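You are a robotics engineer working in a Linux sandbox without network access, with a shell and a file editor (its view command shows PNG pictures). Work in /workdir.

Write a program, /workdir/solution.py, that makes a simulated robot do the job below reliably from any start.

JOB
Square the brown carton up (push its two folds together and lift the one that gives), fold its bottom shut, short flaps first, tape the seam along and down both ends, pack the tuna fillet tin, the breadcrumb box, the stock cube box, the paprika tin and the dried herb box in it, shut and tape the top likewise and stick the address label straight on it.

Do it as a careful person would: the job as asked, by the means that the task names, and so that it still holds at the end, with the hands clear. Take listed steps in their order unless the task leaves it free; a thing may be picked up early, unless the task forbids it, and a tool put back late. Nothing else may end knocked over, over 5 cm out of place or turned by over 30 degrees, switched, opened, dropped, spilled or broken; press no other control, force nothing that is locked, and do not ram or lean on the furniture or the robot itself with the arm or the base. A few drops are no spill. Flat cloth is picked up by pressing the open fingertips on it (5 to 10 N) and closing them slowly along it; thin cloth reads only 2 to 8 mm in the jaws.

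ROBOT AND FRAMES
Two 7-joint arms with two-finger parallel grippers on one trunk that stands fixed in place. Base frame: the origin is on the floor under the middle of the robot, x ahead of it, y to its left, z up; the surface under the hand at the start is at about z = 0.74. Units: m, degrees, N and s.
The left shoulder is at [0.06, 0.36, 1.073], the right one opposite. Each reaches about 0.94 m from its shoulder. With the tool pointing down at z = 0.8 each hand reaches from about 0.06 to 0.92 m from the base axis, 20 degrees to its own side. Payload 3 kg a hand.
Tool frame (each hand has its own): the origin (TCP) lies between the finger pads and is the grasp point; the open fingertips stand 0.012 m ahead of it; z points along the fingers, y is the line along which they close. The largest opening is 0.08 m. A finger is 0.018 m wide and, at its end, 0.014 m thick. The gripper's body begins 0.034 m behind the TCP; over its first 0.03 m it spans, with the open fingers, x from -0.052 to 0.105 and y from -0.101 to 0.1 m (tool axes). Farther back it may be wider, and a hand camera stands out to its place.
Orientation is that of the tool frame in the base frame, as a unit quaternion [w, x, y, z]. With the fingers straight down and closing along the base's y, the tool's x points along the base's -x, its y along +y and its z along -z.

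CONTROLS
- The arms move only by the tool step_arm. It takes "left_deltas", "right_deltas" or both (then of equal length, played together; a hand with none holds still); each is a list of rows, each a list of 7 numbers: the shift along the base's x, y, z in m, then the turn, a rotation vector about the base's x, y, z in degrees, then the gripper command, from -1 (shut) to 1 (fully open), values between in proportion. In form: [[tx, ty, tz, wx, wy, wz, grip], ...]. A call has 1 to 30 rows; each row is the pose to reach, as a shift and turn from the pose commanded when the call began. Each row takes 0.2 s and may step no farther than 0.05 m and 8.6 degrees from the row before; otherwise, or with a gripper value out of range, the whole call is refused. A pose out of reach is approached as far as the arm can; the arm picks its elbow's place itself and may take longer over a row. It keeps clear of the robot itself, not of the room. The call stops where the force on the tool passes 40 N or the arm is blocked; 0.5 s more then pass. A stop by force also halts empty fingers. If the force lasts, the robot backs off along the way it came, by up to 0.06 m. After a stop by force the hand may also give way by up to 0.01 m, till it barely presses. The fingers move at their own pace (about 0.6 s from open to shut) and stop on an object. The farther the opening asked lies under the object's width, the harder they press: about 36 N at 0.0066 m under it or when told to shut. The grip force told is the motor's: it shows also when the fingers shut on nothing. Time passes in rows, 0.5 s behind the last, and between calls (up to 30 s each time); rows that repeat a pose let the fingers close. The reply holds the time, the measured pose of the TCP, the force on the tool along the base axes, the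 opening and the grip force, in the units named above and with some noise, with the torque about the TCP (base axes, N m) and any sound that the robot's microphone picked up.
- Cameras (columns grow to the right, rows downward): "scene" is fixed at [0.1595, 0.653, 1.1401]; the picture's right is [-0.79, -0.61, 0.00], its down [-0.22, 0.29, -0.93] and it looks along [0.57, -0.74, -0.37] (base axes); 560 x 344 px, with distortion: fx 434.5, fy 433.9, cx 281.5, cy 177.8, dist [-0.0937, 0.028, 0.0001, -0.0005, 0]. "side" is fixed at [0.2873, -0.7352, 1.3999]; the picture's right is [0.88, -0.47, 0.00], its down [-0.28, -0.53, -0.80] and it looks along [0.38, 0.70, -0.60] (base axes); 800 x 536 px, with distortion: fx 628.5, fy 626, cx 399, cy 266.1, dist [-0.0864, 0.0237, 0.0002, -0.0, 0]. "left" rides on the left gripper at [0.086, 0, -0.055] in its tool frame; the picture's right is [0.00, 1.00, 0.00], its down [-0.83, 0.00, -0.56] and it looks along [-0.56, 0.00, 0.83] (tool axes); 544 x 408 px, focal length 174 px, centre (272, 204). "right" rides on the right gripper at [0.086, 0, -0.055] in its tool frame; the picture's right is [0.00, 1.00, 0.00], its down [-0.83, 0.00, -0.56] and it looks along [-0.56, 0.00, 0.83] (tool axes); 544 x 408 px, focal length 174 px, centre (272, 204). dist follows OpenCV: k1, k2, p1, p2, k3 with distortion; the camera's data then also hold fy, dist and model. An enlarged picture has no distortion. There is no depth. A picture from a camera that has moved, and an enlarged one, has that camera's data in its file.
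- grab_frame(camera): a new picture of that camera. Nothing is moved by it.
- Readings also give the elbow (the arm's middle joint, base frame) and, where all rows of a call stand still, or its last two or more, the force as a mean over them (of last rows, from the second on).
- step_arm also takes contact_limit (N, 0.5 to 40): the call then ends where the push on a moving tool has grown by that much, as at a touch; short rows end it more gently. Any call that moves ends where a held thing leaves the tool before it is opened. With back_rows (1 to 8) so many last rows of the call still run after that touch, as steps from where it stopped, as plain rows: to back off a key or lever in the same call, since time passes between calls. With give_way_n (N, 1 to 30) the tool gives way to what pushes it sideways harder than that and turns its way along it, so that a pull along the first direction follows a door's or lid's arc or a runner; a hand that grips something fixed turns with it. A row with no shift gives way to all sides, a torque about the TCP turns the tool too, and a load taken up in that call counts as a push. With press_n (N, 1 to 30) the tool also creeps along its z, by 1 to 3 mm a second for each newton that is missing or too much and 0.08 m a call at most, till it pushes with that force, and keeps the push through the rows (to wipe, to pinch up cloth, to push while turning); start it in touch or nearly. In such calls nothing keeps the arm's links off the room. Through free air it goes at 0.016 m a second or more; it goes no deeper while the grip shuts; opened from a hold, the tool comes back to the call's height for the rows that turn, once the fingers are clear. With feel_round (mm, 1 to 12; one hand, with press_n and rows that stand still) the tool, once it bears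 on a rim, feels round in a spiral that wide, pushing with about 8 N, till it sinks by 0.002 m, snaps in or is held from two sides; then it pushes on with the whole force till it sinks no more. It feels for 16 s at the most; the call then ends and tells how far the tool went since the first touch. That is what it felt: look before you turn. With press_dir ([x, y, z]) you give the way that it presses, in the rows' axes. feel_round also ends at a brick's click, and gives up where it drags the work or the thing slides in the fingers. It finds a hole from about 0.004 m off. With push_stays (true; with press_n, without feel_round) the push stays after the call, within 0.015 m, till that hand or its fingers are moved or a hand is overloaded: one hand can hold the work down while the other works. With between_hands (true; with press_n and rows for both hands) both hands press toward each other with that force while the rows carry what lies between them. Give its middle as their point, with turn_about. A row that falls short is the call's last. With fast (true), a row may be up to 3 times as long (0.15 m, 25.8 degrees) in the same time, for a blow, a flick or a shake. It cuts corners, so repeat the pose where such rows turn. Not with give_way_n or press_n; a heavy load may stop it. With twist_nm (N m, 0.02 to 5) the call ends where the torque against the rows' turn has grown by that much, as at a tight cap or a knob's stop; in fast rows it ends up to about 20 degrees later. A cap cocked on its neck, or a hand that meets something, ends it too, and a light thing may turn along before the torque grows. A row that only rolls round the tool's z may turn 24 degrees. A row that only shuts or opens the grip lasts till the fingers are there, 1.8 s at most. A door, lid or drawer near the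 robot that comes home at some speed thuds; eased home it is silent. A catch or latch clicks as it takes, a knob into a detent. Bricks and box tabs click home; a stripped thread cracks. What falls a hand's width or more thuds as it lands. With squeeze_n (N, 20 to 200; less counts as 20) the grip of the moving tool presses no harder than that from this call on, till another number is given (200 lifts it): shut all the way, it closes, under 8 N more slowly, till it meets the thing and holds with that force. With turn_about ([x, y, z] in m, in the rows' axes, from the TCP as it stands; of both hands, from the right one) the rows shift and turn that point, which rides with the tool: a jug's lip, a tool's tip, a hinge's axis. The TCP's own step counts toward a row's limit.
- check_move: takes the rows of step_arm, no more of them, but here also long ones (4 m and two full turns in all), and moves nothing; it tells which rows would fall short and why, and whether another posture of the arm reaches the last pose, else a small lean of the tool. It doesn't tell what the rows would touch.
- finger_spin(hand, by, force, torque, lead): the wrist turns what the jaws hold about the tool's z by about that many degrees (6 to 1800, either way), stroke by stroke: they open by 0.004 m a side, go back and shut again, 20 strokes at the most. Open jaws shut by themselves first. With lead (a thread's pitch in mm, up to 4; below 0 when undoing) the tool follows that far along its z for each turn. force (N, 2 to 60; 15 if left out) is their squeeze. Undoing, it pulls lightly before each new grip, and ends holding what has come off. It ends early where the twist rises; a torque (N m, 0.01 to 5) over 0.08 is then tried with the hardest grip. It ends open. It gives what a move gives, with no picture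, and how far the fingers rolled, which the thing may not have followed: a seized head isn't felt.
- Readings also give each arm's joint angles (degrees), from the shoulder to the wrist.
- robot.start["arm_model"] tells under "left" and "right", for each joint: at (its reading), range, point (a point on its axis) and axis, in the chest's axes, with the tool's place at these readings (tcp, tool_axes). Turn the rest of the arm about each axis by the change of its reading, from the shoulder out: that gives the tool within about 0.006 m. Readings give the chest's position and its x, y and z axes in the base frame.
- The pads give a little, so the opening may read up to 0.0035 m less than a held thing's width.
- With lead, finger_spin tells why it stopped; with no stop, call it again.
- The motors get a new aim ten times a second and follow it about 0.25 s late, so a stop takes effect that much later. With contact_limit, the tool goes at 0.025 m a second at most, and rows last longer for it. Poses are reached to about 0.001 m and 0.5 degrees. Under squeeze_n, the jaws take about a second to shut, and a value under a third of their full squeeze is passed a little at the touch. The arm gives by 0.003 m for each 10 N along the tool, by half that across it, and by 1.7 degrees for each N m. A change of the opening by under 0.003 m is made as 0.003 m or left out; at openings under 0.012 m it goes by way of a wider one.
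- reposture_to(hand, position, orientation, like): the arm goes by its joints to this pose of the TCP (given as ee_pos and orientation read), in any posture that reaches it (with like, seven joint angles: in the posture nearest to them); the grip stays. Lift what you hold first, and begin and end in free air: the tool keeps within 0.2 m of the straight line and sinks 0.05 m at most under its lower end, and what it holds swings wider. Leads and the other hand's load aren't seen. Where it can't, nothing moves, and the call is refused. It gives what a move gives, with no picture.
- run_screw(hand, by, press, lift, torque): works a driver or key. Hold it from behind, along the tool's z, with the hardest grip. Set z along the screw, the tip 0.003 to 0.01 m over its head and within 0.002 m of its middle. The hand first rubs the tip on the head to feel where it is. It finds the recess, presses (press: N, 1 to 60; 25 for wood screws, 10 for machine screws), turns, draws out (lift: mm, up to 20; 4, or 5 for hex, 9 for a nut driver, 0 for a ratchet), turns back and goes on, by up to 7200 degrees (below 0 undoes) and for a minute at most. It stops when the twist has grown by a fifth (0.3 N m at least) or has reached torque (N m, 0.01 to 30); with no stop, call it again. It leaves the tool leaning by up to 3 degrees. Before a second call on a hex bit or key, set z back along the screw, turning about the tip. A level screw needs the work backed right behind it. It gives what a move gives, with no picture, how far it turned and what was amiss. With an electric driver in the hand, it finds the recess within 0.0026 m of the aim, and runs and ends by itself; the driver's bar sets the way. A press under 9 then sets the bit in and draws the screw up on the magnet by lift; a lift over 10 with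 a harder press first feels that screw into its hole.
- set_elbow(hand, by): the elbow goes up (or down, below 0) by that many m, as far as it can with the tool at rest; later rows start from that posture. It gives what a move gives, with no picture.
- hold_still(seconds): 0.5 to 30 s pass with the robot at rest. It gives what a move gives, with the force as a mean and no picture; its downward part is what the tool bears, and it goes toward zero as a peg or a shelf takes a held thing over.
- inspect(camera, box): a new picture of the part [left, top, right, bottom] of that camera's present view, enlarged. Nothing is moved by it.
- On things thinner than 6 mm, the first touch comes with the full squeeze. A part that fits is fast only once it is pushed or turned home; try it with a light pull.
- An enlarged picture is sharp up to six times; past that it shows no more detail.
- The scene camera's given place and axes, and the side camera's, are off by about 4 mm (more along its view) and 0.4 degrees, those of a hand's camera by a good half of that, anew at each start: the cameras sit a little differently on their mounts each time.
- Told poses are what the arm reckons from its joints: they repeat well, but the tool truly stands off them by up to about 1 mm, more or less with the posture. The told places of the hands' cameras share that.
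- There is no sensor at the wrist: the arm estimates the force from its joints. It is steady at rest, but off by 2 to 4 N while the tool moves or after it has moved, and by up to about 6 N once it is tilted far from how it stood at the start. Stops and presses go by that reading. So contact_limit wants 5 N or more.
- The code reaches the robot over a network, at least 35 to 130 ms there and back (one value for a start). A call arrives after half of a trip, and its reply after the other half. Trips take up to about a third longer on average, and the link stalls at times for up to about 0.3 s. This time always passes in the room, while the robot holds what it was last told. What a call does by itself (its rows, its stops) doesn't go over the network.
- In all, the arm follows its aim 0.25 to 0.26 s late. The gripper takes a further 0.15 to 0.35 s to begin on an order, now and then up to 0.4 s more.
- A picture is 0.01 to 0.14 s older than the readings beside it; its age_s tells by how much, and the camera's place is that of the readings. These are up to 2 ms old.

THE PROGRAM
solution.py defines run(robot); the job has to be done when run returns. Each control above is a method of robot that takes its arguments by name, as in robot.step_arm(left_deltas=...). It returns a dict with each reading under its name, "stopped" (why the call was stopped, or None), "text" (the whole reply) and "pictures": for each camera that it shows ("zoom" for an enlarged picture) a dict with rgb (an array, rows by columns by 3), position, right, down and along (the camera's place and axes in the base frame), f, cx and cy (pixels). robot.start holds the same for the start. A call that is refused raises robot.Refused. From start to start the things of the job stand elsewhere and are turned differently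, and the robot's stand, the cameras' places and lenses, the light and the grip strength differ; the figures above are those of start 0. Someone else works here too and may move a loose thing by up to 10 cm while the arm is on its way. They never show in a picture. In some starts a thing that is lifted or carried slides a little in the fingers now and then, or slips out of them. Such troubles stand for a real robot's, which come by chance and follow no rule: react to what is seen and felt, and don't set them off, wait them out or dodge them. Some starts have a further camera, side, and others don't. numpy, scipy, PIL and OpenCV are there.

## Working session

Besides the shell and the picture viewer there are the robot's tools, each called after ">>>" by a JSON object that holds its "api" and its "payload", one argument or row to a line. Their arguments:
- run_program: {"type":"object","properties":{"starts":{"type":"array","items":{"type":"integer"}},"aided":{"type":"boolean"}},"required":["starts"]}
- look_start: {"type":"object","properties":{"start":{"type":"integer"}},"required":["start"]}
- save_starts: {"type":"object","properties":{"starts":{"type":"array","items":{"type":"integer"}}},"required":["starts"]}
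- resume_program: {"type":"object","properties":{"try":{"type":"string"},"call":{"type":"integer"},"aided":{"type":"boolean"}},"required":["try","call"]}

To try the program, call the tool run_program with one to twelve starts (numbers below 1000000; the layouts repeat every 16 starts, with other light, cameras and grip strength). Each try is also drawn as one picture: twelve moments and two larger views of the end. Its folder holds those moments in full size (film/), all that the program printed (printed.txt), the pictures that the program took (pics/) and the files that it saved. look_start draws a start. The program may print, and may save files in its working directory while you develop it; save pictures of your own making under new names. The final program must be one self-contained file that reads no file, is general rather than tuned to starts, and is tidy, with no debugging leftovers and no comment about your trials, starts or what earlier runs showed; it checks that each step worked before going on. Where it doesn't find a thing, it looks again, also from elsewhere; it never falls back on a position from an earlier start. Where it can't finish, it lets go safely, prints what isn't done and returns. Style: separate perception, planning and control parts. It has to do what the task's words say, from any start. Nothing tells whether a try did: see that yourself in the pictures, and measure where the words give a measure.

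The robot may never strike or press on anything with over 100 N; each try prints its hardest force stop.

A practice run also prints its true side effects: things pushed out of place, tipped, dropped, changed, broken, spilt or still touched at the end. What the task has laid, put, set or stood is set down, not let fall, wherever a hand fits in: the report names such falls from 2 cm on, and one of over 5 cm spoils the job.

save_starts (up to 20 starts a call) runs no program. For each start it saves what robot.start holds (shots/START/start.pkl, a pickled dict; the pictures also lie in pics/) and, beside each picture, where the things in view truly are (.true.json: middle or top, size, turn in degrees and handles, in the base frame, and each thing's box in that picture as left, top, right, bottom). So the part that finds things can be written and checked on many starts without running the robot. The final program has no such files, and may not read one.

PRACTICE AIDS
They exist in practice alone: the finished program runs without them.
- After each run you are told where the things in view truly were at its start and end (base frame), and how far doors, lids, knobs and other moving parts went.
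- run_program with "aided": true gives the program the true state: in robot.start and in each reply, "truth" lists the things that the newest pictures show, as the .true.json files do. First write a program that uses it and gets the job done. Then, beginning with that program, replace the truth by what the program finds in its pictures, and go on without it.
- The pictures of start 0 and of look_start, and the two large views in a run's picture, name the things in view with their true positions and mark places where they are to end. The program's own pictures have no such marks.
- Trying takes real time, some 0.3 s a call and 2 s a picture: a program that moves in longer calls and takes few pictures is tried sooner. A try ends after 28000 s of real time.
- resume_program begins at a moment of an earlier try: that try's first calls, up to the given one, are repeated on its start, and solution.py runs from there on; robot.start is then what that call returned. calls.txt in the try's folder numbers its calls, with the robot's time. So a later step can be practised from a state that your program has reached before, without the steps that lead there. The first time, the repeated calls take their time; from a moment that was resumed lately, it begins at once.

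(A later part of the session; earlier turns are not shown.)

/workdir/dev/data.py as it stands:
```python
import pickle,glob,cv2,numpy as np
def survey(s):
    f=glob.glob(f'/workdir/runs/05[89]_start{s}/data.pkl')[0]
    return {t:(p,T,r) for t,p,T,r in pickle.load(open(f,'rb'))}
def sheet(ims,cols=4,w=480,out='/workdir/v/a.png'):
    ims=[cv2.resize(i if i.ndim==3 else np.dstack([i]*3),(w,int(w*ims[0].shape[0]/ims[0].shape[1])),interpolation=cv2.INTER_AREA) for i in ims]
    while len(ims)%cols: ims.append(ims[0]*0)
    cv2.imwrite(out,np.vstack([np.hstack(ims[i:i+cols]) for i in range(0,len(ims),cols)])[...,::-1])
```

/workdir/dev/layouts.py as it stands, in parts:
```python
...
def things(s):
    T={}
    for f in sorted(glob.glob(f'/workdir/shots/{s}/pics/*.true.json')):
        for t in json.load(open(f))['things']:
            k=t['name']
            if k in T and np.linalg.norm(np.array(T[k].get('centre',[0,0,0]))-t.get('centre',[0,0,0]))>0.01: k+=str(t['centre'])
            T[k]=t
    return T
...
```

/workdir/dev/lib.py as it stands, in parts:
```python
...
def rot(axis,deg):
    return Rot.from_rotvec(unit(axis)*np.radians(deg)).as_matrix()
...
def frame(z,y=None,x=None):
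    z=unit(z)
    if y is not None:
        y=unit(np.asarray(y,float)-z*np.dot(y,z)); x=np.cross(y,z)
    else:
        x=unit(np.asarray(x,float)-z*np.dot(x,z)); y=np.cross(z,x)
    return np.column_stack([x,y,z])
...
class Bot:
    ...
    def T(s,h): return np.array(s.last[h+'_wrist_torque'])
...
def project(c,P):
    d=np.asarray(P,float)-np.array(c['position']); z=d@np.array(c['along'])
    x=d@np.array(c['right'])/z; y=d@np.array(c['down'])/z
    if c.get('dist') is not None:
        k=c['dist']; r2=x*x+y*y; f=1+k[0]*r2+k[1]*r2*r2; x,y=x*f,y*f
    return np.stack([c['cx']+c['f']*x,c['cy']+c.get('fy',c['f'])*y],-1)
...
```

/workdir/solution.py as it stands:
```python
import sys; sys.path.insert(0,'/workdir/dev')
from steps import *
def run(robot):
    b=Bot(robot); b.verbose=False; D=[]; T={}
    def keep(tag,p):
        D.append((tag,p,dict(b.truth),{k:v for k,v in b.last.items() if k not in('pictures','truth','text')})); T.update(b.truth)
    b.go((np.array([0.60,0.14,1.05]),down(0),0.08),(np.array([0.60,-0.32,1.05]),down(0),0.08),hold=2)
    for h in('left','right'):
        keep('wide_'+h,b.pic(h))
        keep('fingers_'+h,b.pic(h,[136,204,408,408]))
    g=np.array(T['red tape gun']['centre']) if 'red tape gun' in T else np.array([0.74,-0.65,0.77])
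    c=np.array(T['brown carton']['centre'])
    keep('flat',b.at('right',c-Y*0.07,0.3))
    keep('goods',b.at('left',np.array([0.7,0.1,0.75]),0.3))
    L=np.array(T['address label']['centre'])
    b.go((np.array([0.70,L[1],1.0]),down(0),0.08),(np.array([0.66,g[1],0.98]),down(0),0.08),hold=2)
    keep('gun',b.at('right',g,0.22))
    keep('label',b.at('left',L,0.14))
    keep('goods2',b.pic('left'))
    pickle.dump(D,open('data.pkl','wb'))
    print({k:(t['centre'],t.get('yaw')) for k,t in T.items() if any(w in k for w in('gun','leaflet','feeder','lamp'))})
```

View /workdir/v/a.png

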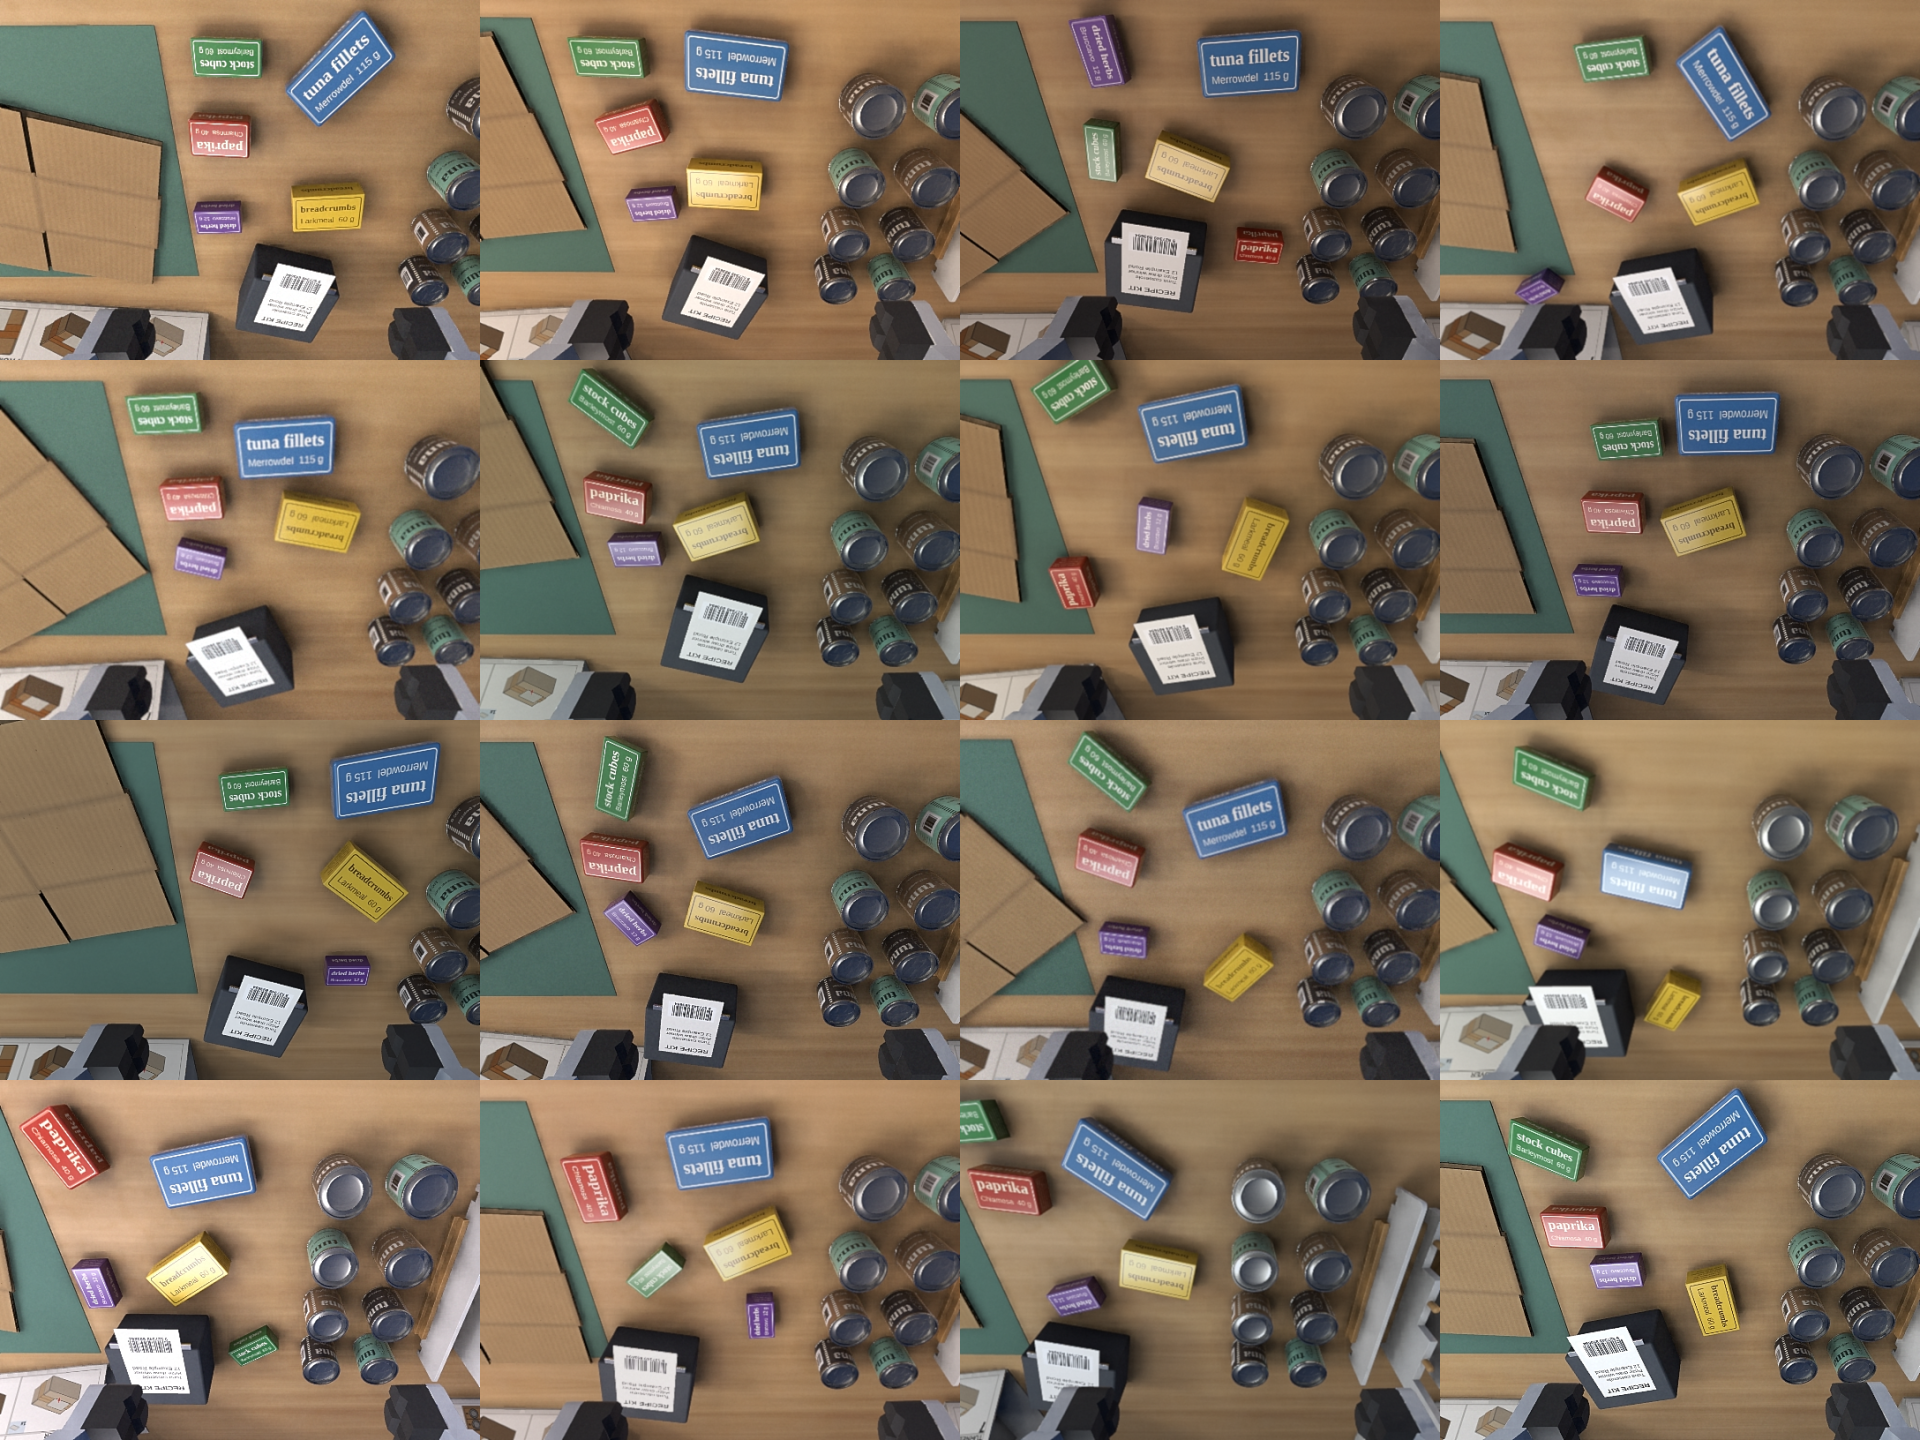

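```bash
cd /workdir/dev; cat > colstat.py <<'EOF'
from data import *
from lib import *
from layouts import things
import collections
S=collections.defaultdict(list); W=[]
for s in range(16):
    D=survey(s); T=things(s)
    for t in D.values(): T.update(t[1])
    for tag in('goods','goods2','flat','gun','label'):
        p=D[tag][0]; rgb=p['rgb'].astype(np.float32)/255
        hsv=cv2.cvtColor(rgb,cv2.COLOR_RGB2HSV); m=(hsv[...,0]>15)&(hsv[...,0]<50)&(hsv[...,1]>0.25)&(hsv[...,1]<0.65)&(hsv[...,2]>0.25)
        px=rgb[m]; w=np.median(px/px.sum(1,keepdims=True),0); W.append(np.r_[w,np.median(px.sum(1))/3])
        g=np.array([0.44,0.335,0.225])/w; hsv=cv2.cvtColor(rgb*g.astype(np.float32),cv2.COLOR_RGB2HSV)
        def samp(name,P):
            uv=np.round(project(p,P)-0.5).astype(int); ok=(uv[:,0]>=0)&(uv[:,0]<544)&(uv[:,1]>=0)&(uv[:,1]<(300 if tag!='goods2' else 230))
            if ok.sum()>20: S[name].append(np.median(hsv[uv[ok,1],uv[ok,0]]+([360,0,0] if 0 else 0)*(1),0) if 'pap' not in name and 'hub' not in name else np.median((hsv[uv[ok,1],uv[ok,0]]+[180,0,0])%[360,9,9]-[180,0,0],0))
        r=np.random.default_rng(0).uniform(-0.45,0.45,(200,2))
        for n,t in T.items():
            if n.endswith(('tin','box','label')):
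                R=rot(Z,t['yaw']); P=np.array(t['centre'])+np.c_[r*t['size'][:2],np.full(200,t['size'][2]/2)]@R.T; samp(n,P)
        G=T['red tape gun']; R=rot(Z,G['yaw']); hub=np.array(G['centre'])+R@[0.04,0.009,0.025]
        if tag=='gun':
            samp('hub',hub+np.c_[r*0.04,np.zeros(200)]); a=r[:,0]*7; samp('roll',hub+0.045*np.c_[np.cos(a),np.sin(a),0*a])
        if tag=='flat':
            C=T['brown carton']; samp('carton',np.array(C['centre'])+np.c_[r*0.15,np.zeros(200)+0.008])
            mm=(hsv[...,0]>120)&(hsv[...,0]<190); S['mat'].append(np.median(hsv[mm],0))
        if tag=='goods': samp('wood',np.array([0.515,0.1,0.74])+np.c_[r*[0.01,0.4],np.zeros(200)])
W=np.array(W); print(W.mean(0),W.min(0),W.max(0))
for k,v in S.items():
    v=np.array(v); print(k,len(v),v.min(0),np.median(v,0),v.max(0))
EOF
python3 colstat.py; python3 -c "
from data import *
sheet([survey(s)[t][0]['rgb'] for s in (0,3,5,10,11,13) for t in ('fingers_right','gun')],4)"
```

```text
[0.4179 0.3353 0.2468 0.4746] [0.3885 0.3264 0.2305 0.3346] [0.4412 0.3435 0.2681 0.6588]
tuna fillet tin 32 [206.777    0.0344   0.4195] [208.8289   0.4385   0.5481] [215.243    0.5446   0.8374]
breadcrumb box 37 [39.2375  0.3771  0.6606] [42.9197  0.7089  0.8478] [49.3831  0.7467  1.0678]
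stock cube box 32 [76.2992  0.1758  0.3458] [105.7312   0.357    0.5094] [116.5027   0.4741   0.8038]
paprika tin 41 [7.8415 0.3075 0.4845] [10.8417  0.5889  0.7443] [15.3454  0.8579  1.0129]
dried herb box 50 [28.7286  0.1165  0.373 ] [292.4637   0.2359   0.5962] [336.6329   0.5271   1.0552]
wood 16 [30.4254  0.4746  0.5655] [31.3342  0.4821  0.6946] [31.6434  0.4866  0.8615]
address label 36 [27.0624  0.0611  0.7886] [36.1121  0.1208  0.9318] [71.7709  0.1791  1.0704]
carton 16 [30.343   0.4826  0.5107] [30.5711  0.4867  0.6397] [31.0696  0.4887  0.8148]
mat 16 [123.7008   0.1871   0.3598] [129.0119   0.1994   0.442 ] [134.6455   0.2218   0.5616]
hub 16 [2.9023 0.5826 0.6093] [3.9347 0.678  0.7162] [5.3823 0.7088 0.9412]
roll 16 [27.5539  0.5244  0.6137] [28.2485  0.684   0.7152] [29.1892  0.7222  0.9557]
```

View /workdir/v/a.png

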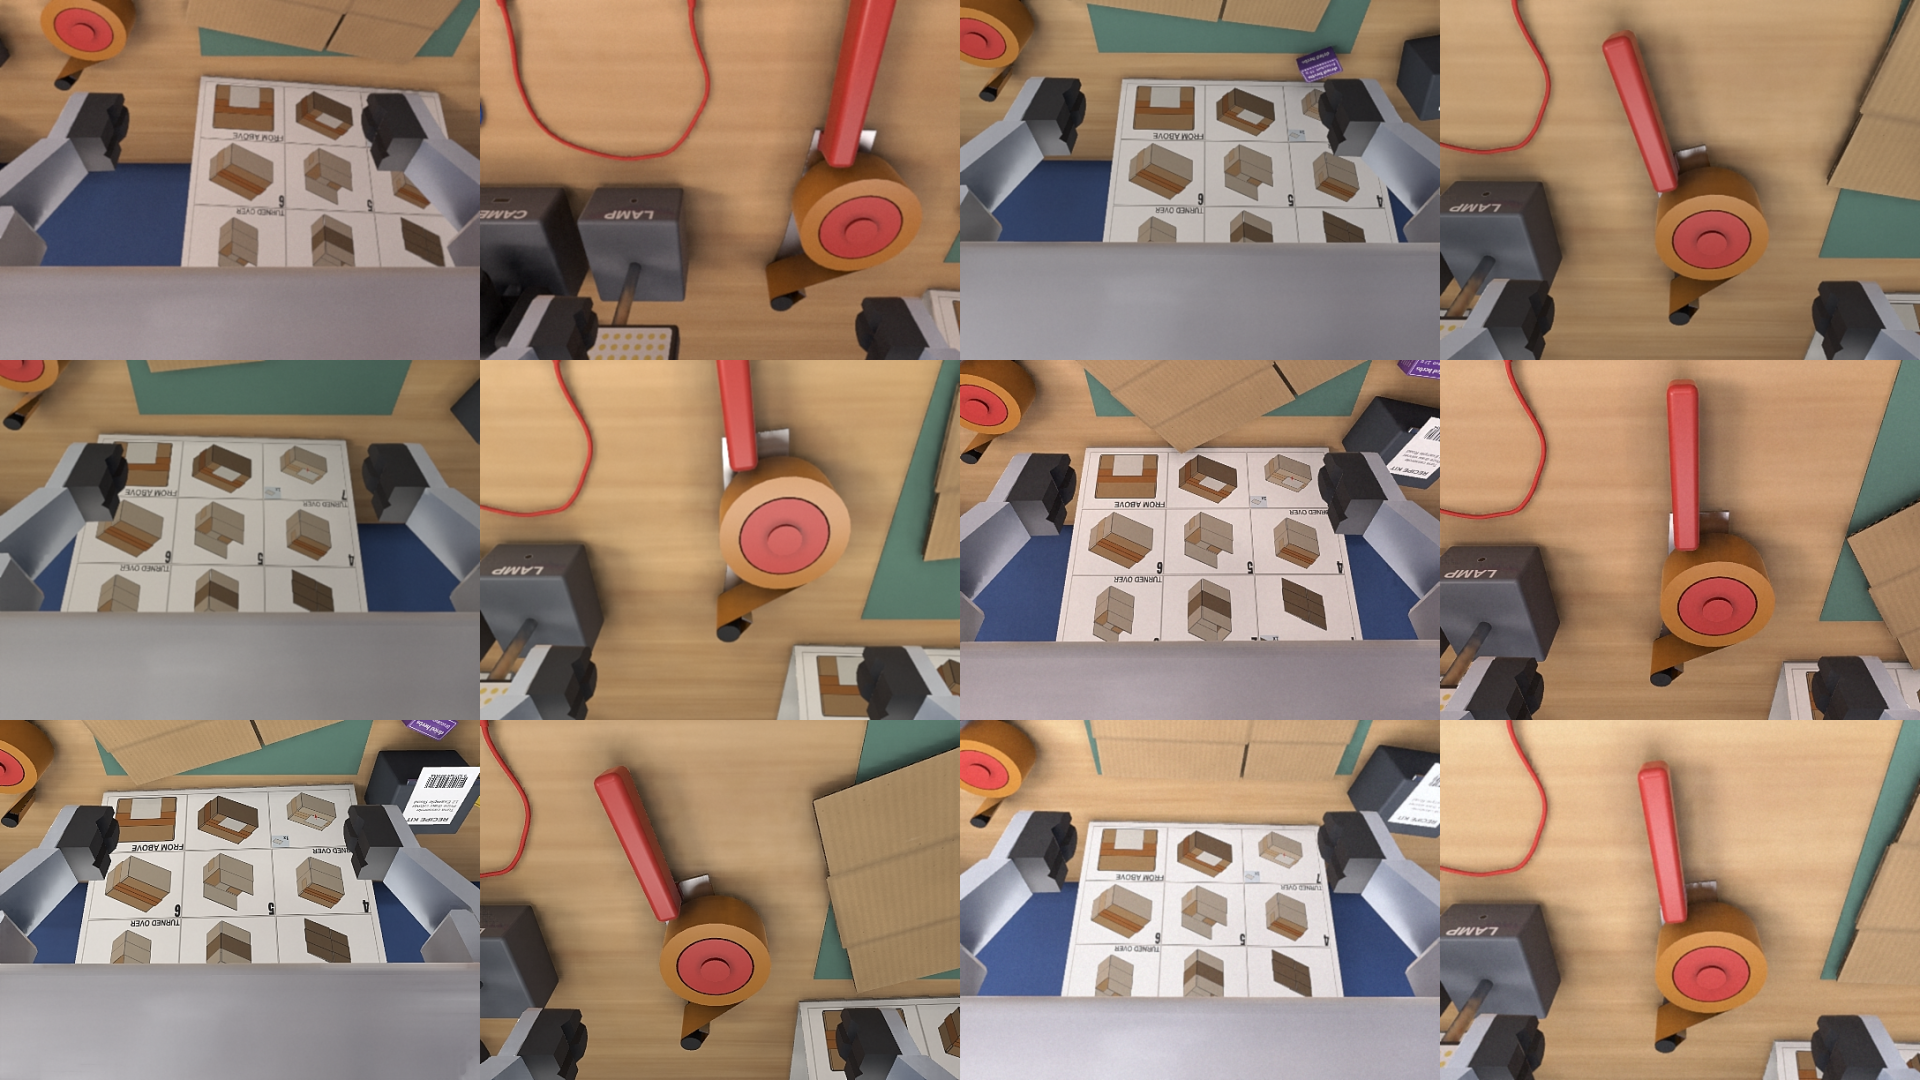

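```bash
mkdir -p /workdir/src; cd /workdir
cat > src/a_geometry.py <<'EOF'
"""Squares up, folds, tapes, packs, shuts and labels a carton with two arms.

Parts: geometry, perception, planning, control, and the job that joins them.
Lengths are in metres and angles in degrees, in the robot's base frame.
"""
from collections import namedtuple
from dataclasses import dataclass, replace
from itertools import product

import cv2
import numpy as np
from scipy.optimize import least_squares
from scipy.spatial.transform import Rotation

# =============================================================================
# Geometry
# =============================================================================

X, Y, Z = np.eye(3)
HANDS = ("left", "right")
SIDE = {"left": 1, "right": -1}

TABLE = 0.740                       # height of the bench
MAT = TABLE + 0.002                 # height of the cutting mat on it

BOARD = 0.0035                      # thickness of the cardboard
LENGTH, WIDTH, DEPTH = 0.220, 0.150, 0.091      # the carton's walls
FLAP = 0.075
END_HINGE = LENGTH / 2 + 0.0015     # from the middle to a short flap's hinge
END_FACE = END_HINGE + BOARD / 2    # ... to the outside of an end wall
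SIDE_FACE = WIDTH / 2 + BOARD       # ... to the outside of a long wall

GOODS = {                           # length, width, height, in packing order
    "tuna fillet tin": (0.100, 0.055, 0.027),
    "breadcrumb box": (0.088, 0.052, 0.032),
    "stock cube box": (0.068, 0.034, 0.024),
    "paprika tin": (0.066, 0.042, 0.030),
    "dried herb box": (0.060, 0.036, 0.026),
}
LABEL = (0.114, 0.076)
FEEDER = (0.118, 0.120, 0.075)
ROLLER = 0.012                      # radius of the tape gun's roller


def sin(degrees):
    return np.sin(np.radians(degrees))


def cos(degrees):
    return np.cos(np.radians(degrees))


def unit(vector):
    return np.asarray(vector, float) / np.linalg.norm(vector)


def heading(yaw):
    return np.array([cos(yaw), sin(yaw), 0.0])


def yaw_of(vector):
    return float(np.degrees(np.arctan2(vector[1], vector[0])))


def wrap(angle, period=360):
    return (angle + period / 2) % period - period / 2


def at_height(point, z):
    return np.array([point[0], point[1], z])


def rotation(axis, degrees):
    return Rotation.from_rotvec(unit(axis) * np.radians(degrees)).as_matrix()


def turn_between(start, end):
    """Rotation vector, in degrees, that takes one orientation to another."""
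    return np.degrees(Rotation.from_matrix(end @ start.T).as_rotvec())


def tool_frame(fingers, camera):
    """Orientation with the fingers along one direction and the camera toward another."""
    z = unit(fingers)
    x = unit(camera - z * (camera @ z))
    return np.column_stack([x, np.cross(z, x), z])


def down(yaw=0.0):
    """Fingers straight down; at yaw 0 the camera is on the robot's side."""
    return tool_frame(-Z, -heading(yaw))


def leaning(outward, tilt):
    """Fingers down, with the hand leaning outward and its camera on the outside."""
    return tool_frame(-Z * cos(tilt) - outward * sin(tilt), outward + Z * 1e-3)


@dataclass
class Box:
    """An upright box; its length lies along the heading of its yaw."""
    centre: np.ndarray
    yaw: float
    size: tuple

    @property
    def top(self):
        return self.centre[2] + self.size[2] / 2

    def corners(self):
        signs = np.array(list(product((-0.5, 0.5), repeat=3)))
        return self.centre + (signs * self.size) @ rotation(Z, self.yaw).T

    def distance(self, points):
        """Signed distance from each point to the surface."""
        excess = np.abs((points - self.centre) @ rotation(Z, self.yaw)) - np.array(self.size) / 2
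        return np.linalg.norm(np.maximum(excess, 0), axis=-1) + np.minimum(excess.max(axis=-1), 0)

EOF
cat > src/b_perception.py <<'EOF'

# =============================================================================
# Perception
# =============================================================================

WOOD = np.array([0.418, 0.335, 0.247])      # shares of red, green and blue in the bench
COLOURS = {                                 # hue from, hue to, least saturation
    "tuna fillet tin": (195, 222, 0.22),
    "breadcrumb box": (39, 62, 0.22),
    "stock cube box": (85, 143, 0.16),
    "paprika tin": (-15, 15, 0.25),
    "dried herb box": (250, 300, 0.16),
    "mat": (135, 185, 0.14),
    "red": (-15, 13, 0.35),
    "brown": (18, 40, 0.20),
}


class View:
    """A picture of a hand's camera, with its geometry and its colours."""

    def __init__(self, picture, mount=np.zeros(6), gains=None):
        self.picture = picture
        self.focal = picture["f"]
        self.middle = np.array([picture["cx"], picture["cy"]]) - 0.5
        self.origin, self.axes = self.placed(mount)
        rgb = picture["rgb"].astype(np.float32) / 255
        self.gains = self.white_balance(rgb) if gains is None else gains
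        self.rgb = cv2.GaussianBlur(rgb * self.gains, (0, 0), 0.7)
        self.hue, self.saturation, self.value = cv2.split(cv2.cvtColor(self.rgb, cv2.COLOR_RGB2HSV))
        self.shape = self.hue.shape

    def placed(self, mount):
        """The camera's place and axes, given the shift and turn of its mount."""
        axes = np.array([self.picture[name] for name in ("right", "down", "along")])
        turn = Rotation.from_rotvec(np.radians(mount[3:])).as_matrix()
        return np.array(self.picture["position"]) + mount[:3] @ axes, turn @ axes

    @staticmethod
    def white_balance(rgb):
        hue, saturation, value = cv2.split(cv2.cvtColor(rgb, cv2.COLOR_RGB2HSV))
        wood = rgb[(hue > 15) & (hue < 50) & (saturation > 0.28) & (saturation < 0.6) & (value > 0.25)]
        if len(wood) < 2000:
            return np.ones(3, np.float32)
        return (WOOD / np.median(wood / wood.sum(axis=1, keepdims=True), axis=0)).astype(np.float32)

    def pixels(self, points, mount=None):
        origin, axes = (self.origin, self.axes) if mount is None else self.placed(mount)
        local = (points - origin) @ axes.T
        return self.middle + self.focal * local[..., :2] / np.maximum(local[..., 2:], 1e-3)

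    def on_plane(self, pixels, z):
        rays = (np.asarray(pixels, float) - self.middle) / self.focal @ self.axes[:2] + self.axes[2]
        return self.origin + rays * (z - self.origin[2]) / np.minimum(rays[..., 2:], -1e-3)

    def scale(self, points):
        """Pixels per metre at these points."""
        return self.focal / np.maximum((points - self.origin) @ self.axes[2], 1e-3)

    def shows(self, pixels, margin=0):
        return np.all((pixels >= margin) & (pixels <= np.array(self.shape[::-1]) - 1 - margin), axis=-1)

    def sample(self, image, pixels):
        grid = pixels.reshape(len(pixels), -1, 2).astype(np.float32)
        values = cv2.remap(image.astype(np.float32), grid, None, cv2.INTER_LINEAR)
        return values.reshape(pixels.shape[:-1] + image.shape[2:])

    def mask(self, colour):
        low, high, saturation = COLOURS[colour]
        return ((self.hue - low) % 360 < high - low) & (self.saturation > saturation) & (self.value > 0.06)


def blobs(mask, least, bridge=5):
    """The convex outlines of a mask's patches, largest first."""
    mask = cv2.morphologyEx(mask.astype(np.uint8), cv2.MORPH_OPEN, np.ones((2, 2)))
    mask = np.roll(mask, (-1, -1), (0, 1))
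    mask = cv2.morphologyEx(mask, cv2.MORPH_CLOSE, np.ones((bridge, bridge)))
    mask = cv2.morphologyEx(mask, cv2.MORPH_OPEN, np.ones((5, 5)))
    contours = cv2.findContours(mask, cv2.RETR_EXTERNAL, cv2.CHAIN_APPROX_SIMPLE)[0]
    contours = sorted((c for c in contours if cv2.contourArea(c) >= least), key=cv2.contourArea, reverse=True)
    return [cv2.convexHull(contour)[:, 0].astype(float) for contour in contours]


def fit_outline(view, outline, points_of, starts):
    """Fit a convex solid to a convex outline; gives its parameters and the misfit in metres."""
    angles = np.arange(0, 360, 10)
    directions = np.array([cos(angles), sin(angles)])
    extent = (outline @ directions).max(axis=0) + 0.5

    def misfit(parameters):
        points = points_of(parameters)
        return ((view.pixels(points) @ directions).max(axis=0) - extent) / view.scale(points[0]) * 1000

    best = min((least_squares(misfit, start, loss="soft_l1", x_scale="jac", max_nfev=25) for start in starts),
               key=lambda result: result.cost)
    return best.x, np.sqrt(np.mean(best.fun ** 2)) / 1000

EOF
cat > dev/t_goods.py <<'EOF'
from data import *
from layouts import things
exec(open('../src/a_geometry.py').read()); exec(open('../src/b_perception.py').read())
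np.set_printoptions(precision=1,suppress=True)
ims=[]
for s in range(16):
    D=survey(s); T=things(s); v=View(D['goods'][0]); im=v.picture['rgb'].copy(); o=[]
    print(s,D['wide_left'][0]['f'],D['wide_right'][0]['f'],end=' ')
    for n,size in GOODS.items():
        res=[]
        for b in blobs(v.mask(n),150):
            c=v.on_plane(b.mean(0),TABLE+size[2]/2)
            p,e=fit_outline(v,b,lambda p:Box(np.array([p[0],p[1],TABLE+size[2]/2]),p[2],size).corners(),[(c[0],c[1],y) for y in(0,60,120)])
            res.append((e,p)); cv2.polylines(im,[b.astype(int)],True,(255,255,255))
        res.sort(key=lambda r:r[0])
        if not res: print(n[:4],'none',end=' | '); continue
        e,p=res[0]; print(n[:4],(p[:2]-T[n]['centre'][:2])*1000,round(wrap(p[2]-T[n]['yaw'],180)),round(e*1000,1),round(res[1][0]*1000) if len(res)>1 else '',end=' | ')
    print(); ims.append(im)
sheet(ims)
EOF
cd dev; python3 t_goods.py
```

```text
0 174.3 174.3 tuna [ 6.6 -1.8] -2 3.4  | brea [ 4.5 -1.4] 0 1.3  | stoc [ 5.1 -1.2] 2 2.0 23 | papr [ 7.6 -2.3] 3 5.6  | drie [13.8 -4.1] -1 5.6  | 
1 174.3 174.3 tuna [-1.  0.] 0 3.7  | brea [-3. -1.] 0 2.1 44 | stoc [-3.1 -0.1] 1 4.2 23 | papr [-0.  -3.3] 1 7.5  | drie [ 1.9 -4.3] 7 6.7  | 
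2 174.3 174.3 tuna [0.4 0.9] 0 4.1  | brea [-2.2  2. ] 0 2.5  | stoc [ -4.4 -10.2] -28 24.2 27 | papr [-2.6  0.1] -2 3.9  | drie [-0.5  1.2] -7 3.8  | 
3 174.3 174.3 tuna [ 3.8 -2.8] 0 4.6  | brea [ 3.8 -2.6] 1 1.7  | stoc [ 2.4 -3.4] 0 2.9 30 | papr [ 4.  -3.9] -4 4.5  | drie [ 7.7 -6.1] 7 4.2  | 
4 174.3 174.3 tuna [ 2.5 -0.4] 0 4.3  | brea [2.3 0.1] 0 2.0  | stoc [ 1.2 -1.4] 0 3.0 24 | papr [ 1.5 -4. ] 7 6.8  | drie [ 8.1 -3.5] 4 5.7  | 
5 174.3 174.3 tuna [3.7 1.3] 0 3.3 36 | brea [ 2.9 -0.3] 0 1.2  | stoc [ 2.3 -1.9] 3 3.4 25 | papr [ 3.7 -1.8] 3 3.7  | drie [ 7.6 -4.9] 9 6.3  | 
6 174.3 174.3 tuna [-0.7 -0.8] 0 3.3 37 | brea [-0.8 -0.1] -1 1.3 47 | stoc [ 1.4 -5.6] 1 4.6  | papr [ 1.  -3.8] -8 3.4  | drie [ 1.1 -2.4] 0 4.5  | 
7 174.3 174.3 tuna [-1.2 -2.1] 0 2.7 33 | brea [-2.4 -2.5] 0 1.7  | stoc [-0.8 -2.7] 0 2.9  | papr [-0.2 -5.9] 8 5.5  | drie [-1.5 -3.2] 2 3.2  | 
8 174.3 174.3 tuna [ 2.1 -3.3] 0 4.1 35 | brea [-0.1 -2.5] 0 1.9  | stoc [ 1.1 -1.6] -1 1.8  | papr [ 1.4 -2.2] 1 10.8  | drie [-1.1 -2.2] 0 2.8  | 
9 174.3 174.3 tuna [2.5 1. ] 0 3.0 35 | brea [1.3 0.9] 0 1.5 41 | stoc [ 2.5 -2.3] -2 3.1 25 | papr [ 5.1 -4.4] -1 4.8  | drie [ 8.3 -3.4] -16 6.1  | 
10 174.3 174.3 tuna [3.1 2.1] 0 3.8 49 | brea [5.2 0.8] 0 1.4  | stoc [ 1.4 -0.3] 1 3.2 24 | papr [ 2.4 -0.1] 12 7.5  | drie [10.2 -4.6] 9 5.5  | 
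11 174.3 174.3 tuna [ 4.8 -5.3] 2 25.4  | brea [ 4.5 -4.4] -1 2.0  | stoc [-0.2 -3.9] 3 3.9  | papr [-11.   -1.1] 34 11.9  | drie [  8.8 -11.5] 12 6.7  | 
12 174.3 174.3 tuna [ 1.  -3.6] -1 4.0  | brea [ 1.6 -6. ] 0 3.5  | stoc [ 0.9 -4.9] 6 3.7  | papr [-0.5 -2.2] 1 3.4  | drie [11.9 -6.8] -22 9.7  | 
13 174.3 174.3 tuna [ 4.3 -2.7] 0 2.3  | brea [ 6.5 -3. ] -1 1.5  | stoc [  1.7 229. ] 69 30.6  | papr [ 5.6 -8.6] -7 3.9  | drie [10.1 -1.8] -1 4.0  | 
14 174.3 174.3 tuna [6.7 1.7] 1 5.3 34 | brea [4.8 2.2] 3 2.0  | stoc [17.2  4.8] 33 18.9  | papr [4.3 1.3] 6 6.3  | drie [12. -4.] 3 6.9  | 
15 174.3 174.3 tuna [ 1.1 -3. ] 0 2.8 43 | brea [-1.  -3.6] -1 1.7  | stoc [ 1.1 -3.9] 4 3.8 27 | papr [ 2.1 -4.3] 2 6.3  | drie [ 5.9 -4.4] 7 5.9  | 
```

View /workdir/v/a.png

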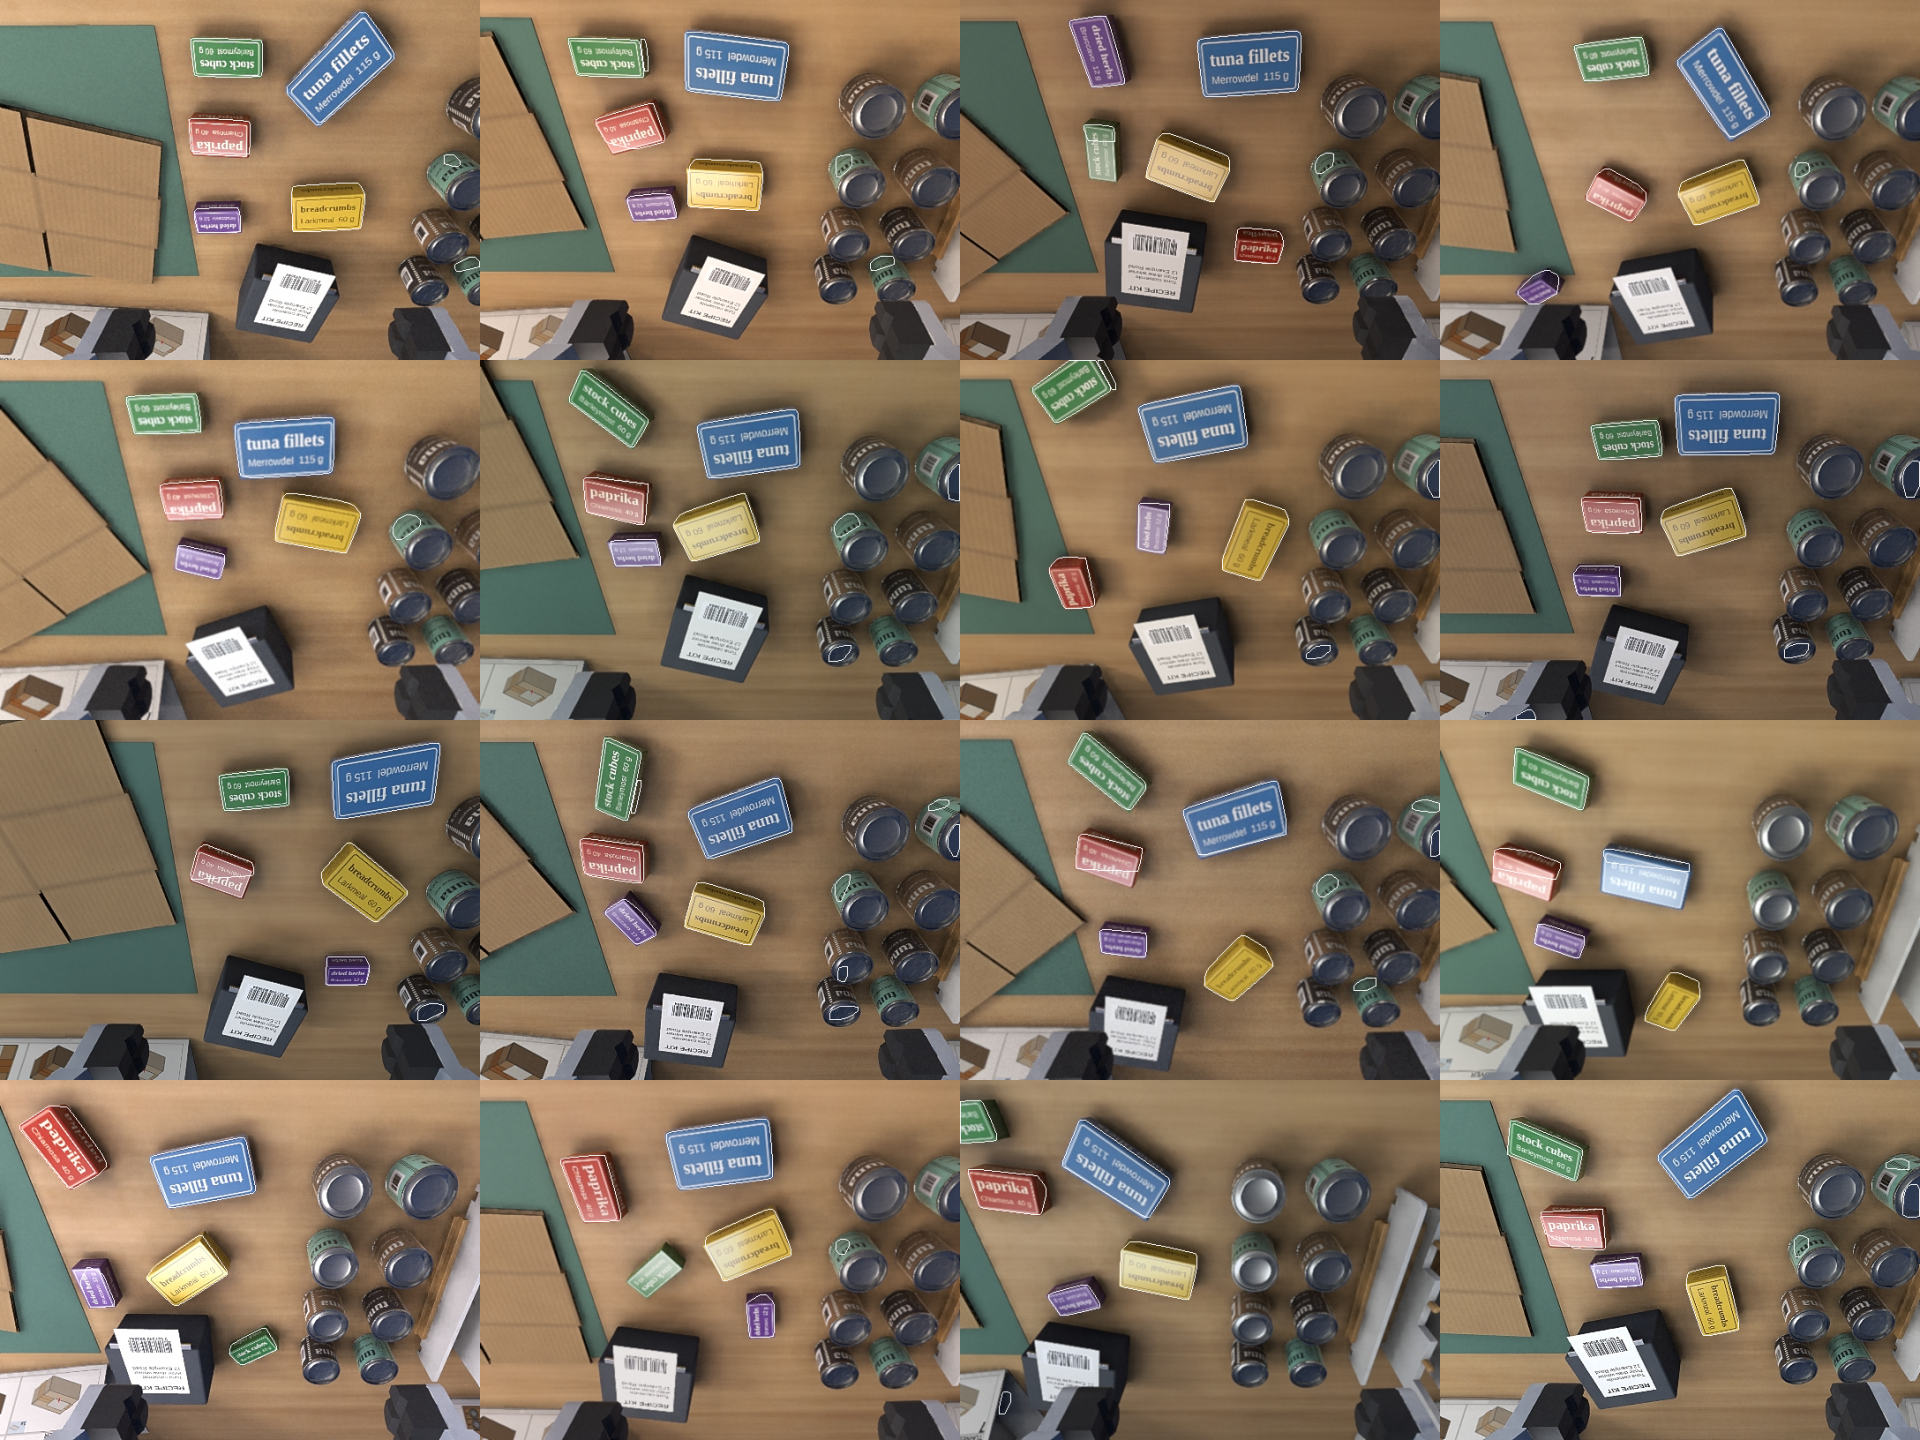

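```bash
cd /workdir/dev; cat > t_col.py <<'EOF'
from data import *
from layouts import things
exec(open('../src/a_geometry.py').read()); exec(open('../src/b_perception.py').read())
import collections
P=collections.defaultdict(list)
for s in range(16):
    D=survey(s); T=things(s)
    v=View(D['goods'][0]); allm=np.zeros(v.shape,np.uint8)
    # offset from the bread box
    for n,size in GOODS.items():
        B=Box(np.array(T[n]['centre'])+[0.002,-0.001,0],T[n]['yaw'],size); m=np.zeros(v.shape,np.uint8)
        cv2.fillConvexPoly(m,cv2.convexHull(np.round(v.pixels(B.corners())).astype(int)),1); allm|=m
        P[n].append(v.rgb[cv2.erode(m,np.ones((11,11)))>0])
    ring=(cv2.dilate(allm,np.ones((41,41)))>0)&(cv2.dilate(allm,np.ones((15,15)))==0)
    P['ring'].append(v.rgb[ring][::3])
    v=View(D['flat'][0]); m=cv2.erode(v.mask('mat').astype(np.uint8),np.ones((7,7)))>0; P['mat'].append(v.rgb[m][::10])
im=np.full((1000,1200,3),255,np.uint8); col=dict(zip(P,[(0,0,255),(200,200,0),(0,160,0),(255,0,0),(160,0,200),(120,80,40),(0,200,200)]))
for k in ['ring','mat']+list(GOODS):
    a=np.vstack(P[k]); a=a[np.random.default_rng(0).choice(len(a),12000)]; s=a.sum(1); x=(a[:,0]-a[:,2])/s; y=(a[:,1]-(a[:,0]+a[:,2])/2)/s
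    im[np.clip((500-y*1400).astype(int),0,999),np.clip((500+x*1000).astype(int),0,1199)]=col[k]
for g in np.arange(-0.5,0.7,0.1): cv2.line(im,(int(500+g*1000),0),(int(500+g*1000),999),(200,200,200)); cv2.line(im,(0,int(500-g*1400)),(1199,int(500-g*1400)),(200,200,200))
cv2.circle(im,(500,500),5,(0,0,0)); cv2.imwrite('../v/a.png',im[...,::-1])
pickle.dump({k:np.vstack(v) for k,v in P.items()},open('/tmp/col.pkl','wb'))
EOF
python3 t_col.py
```

```text
(no output)
```

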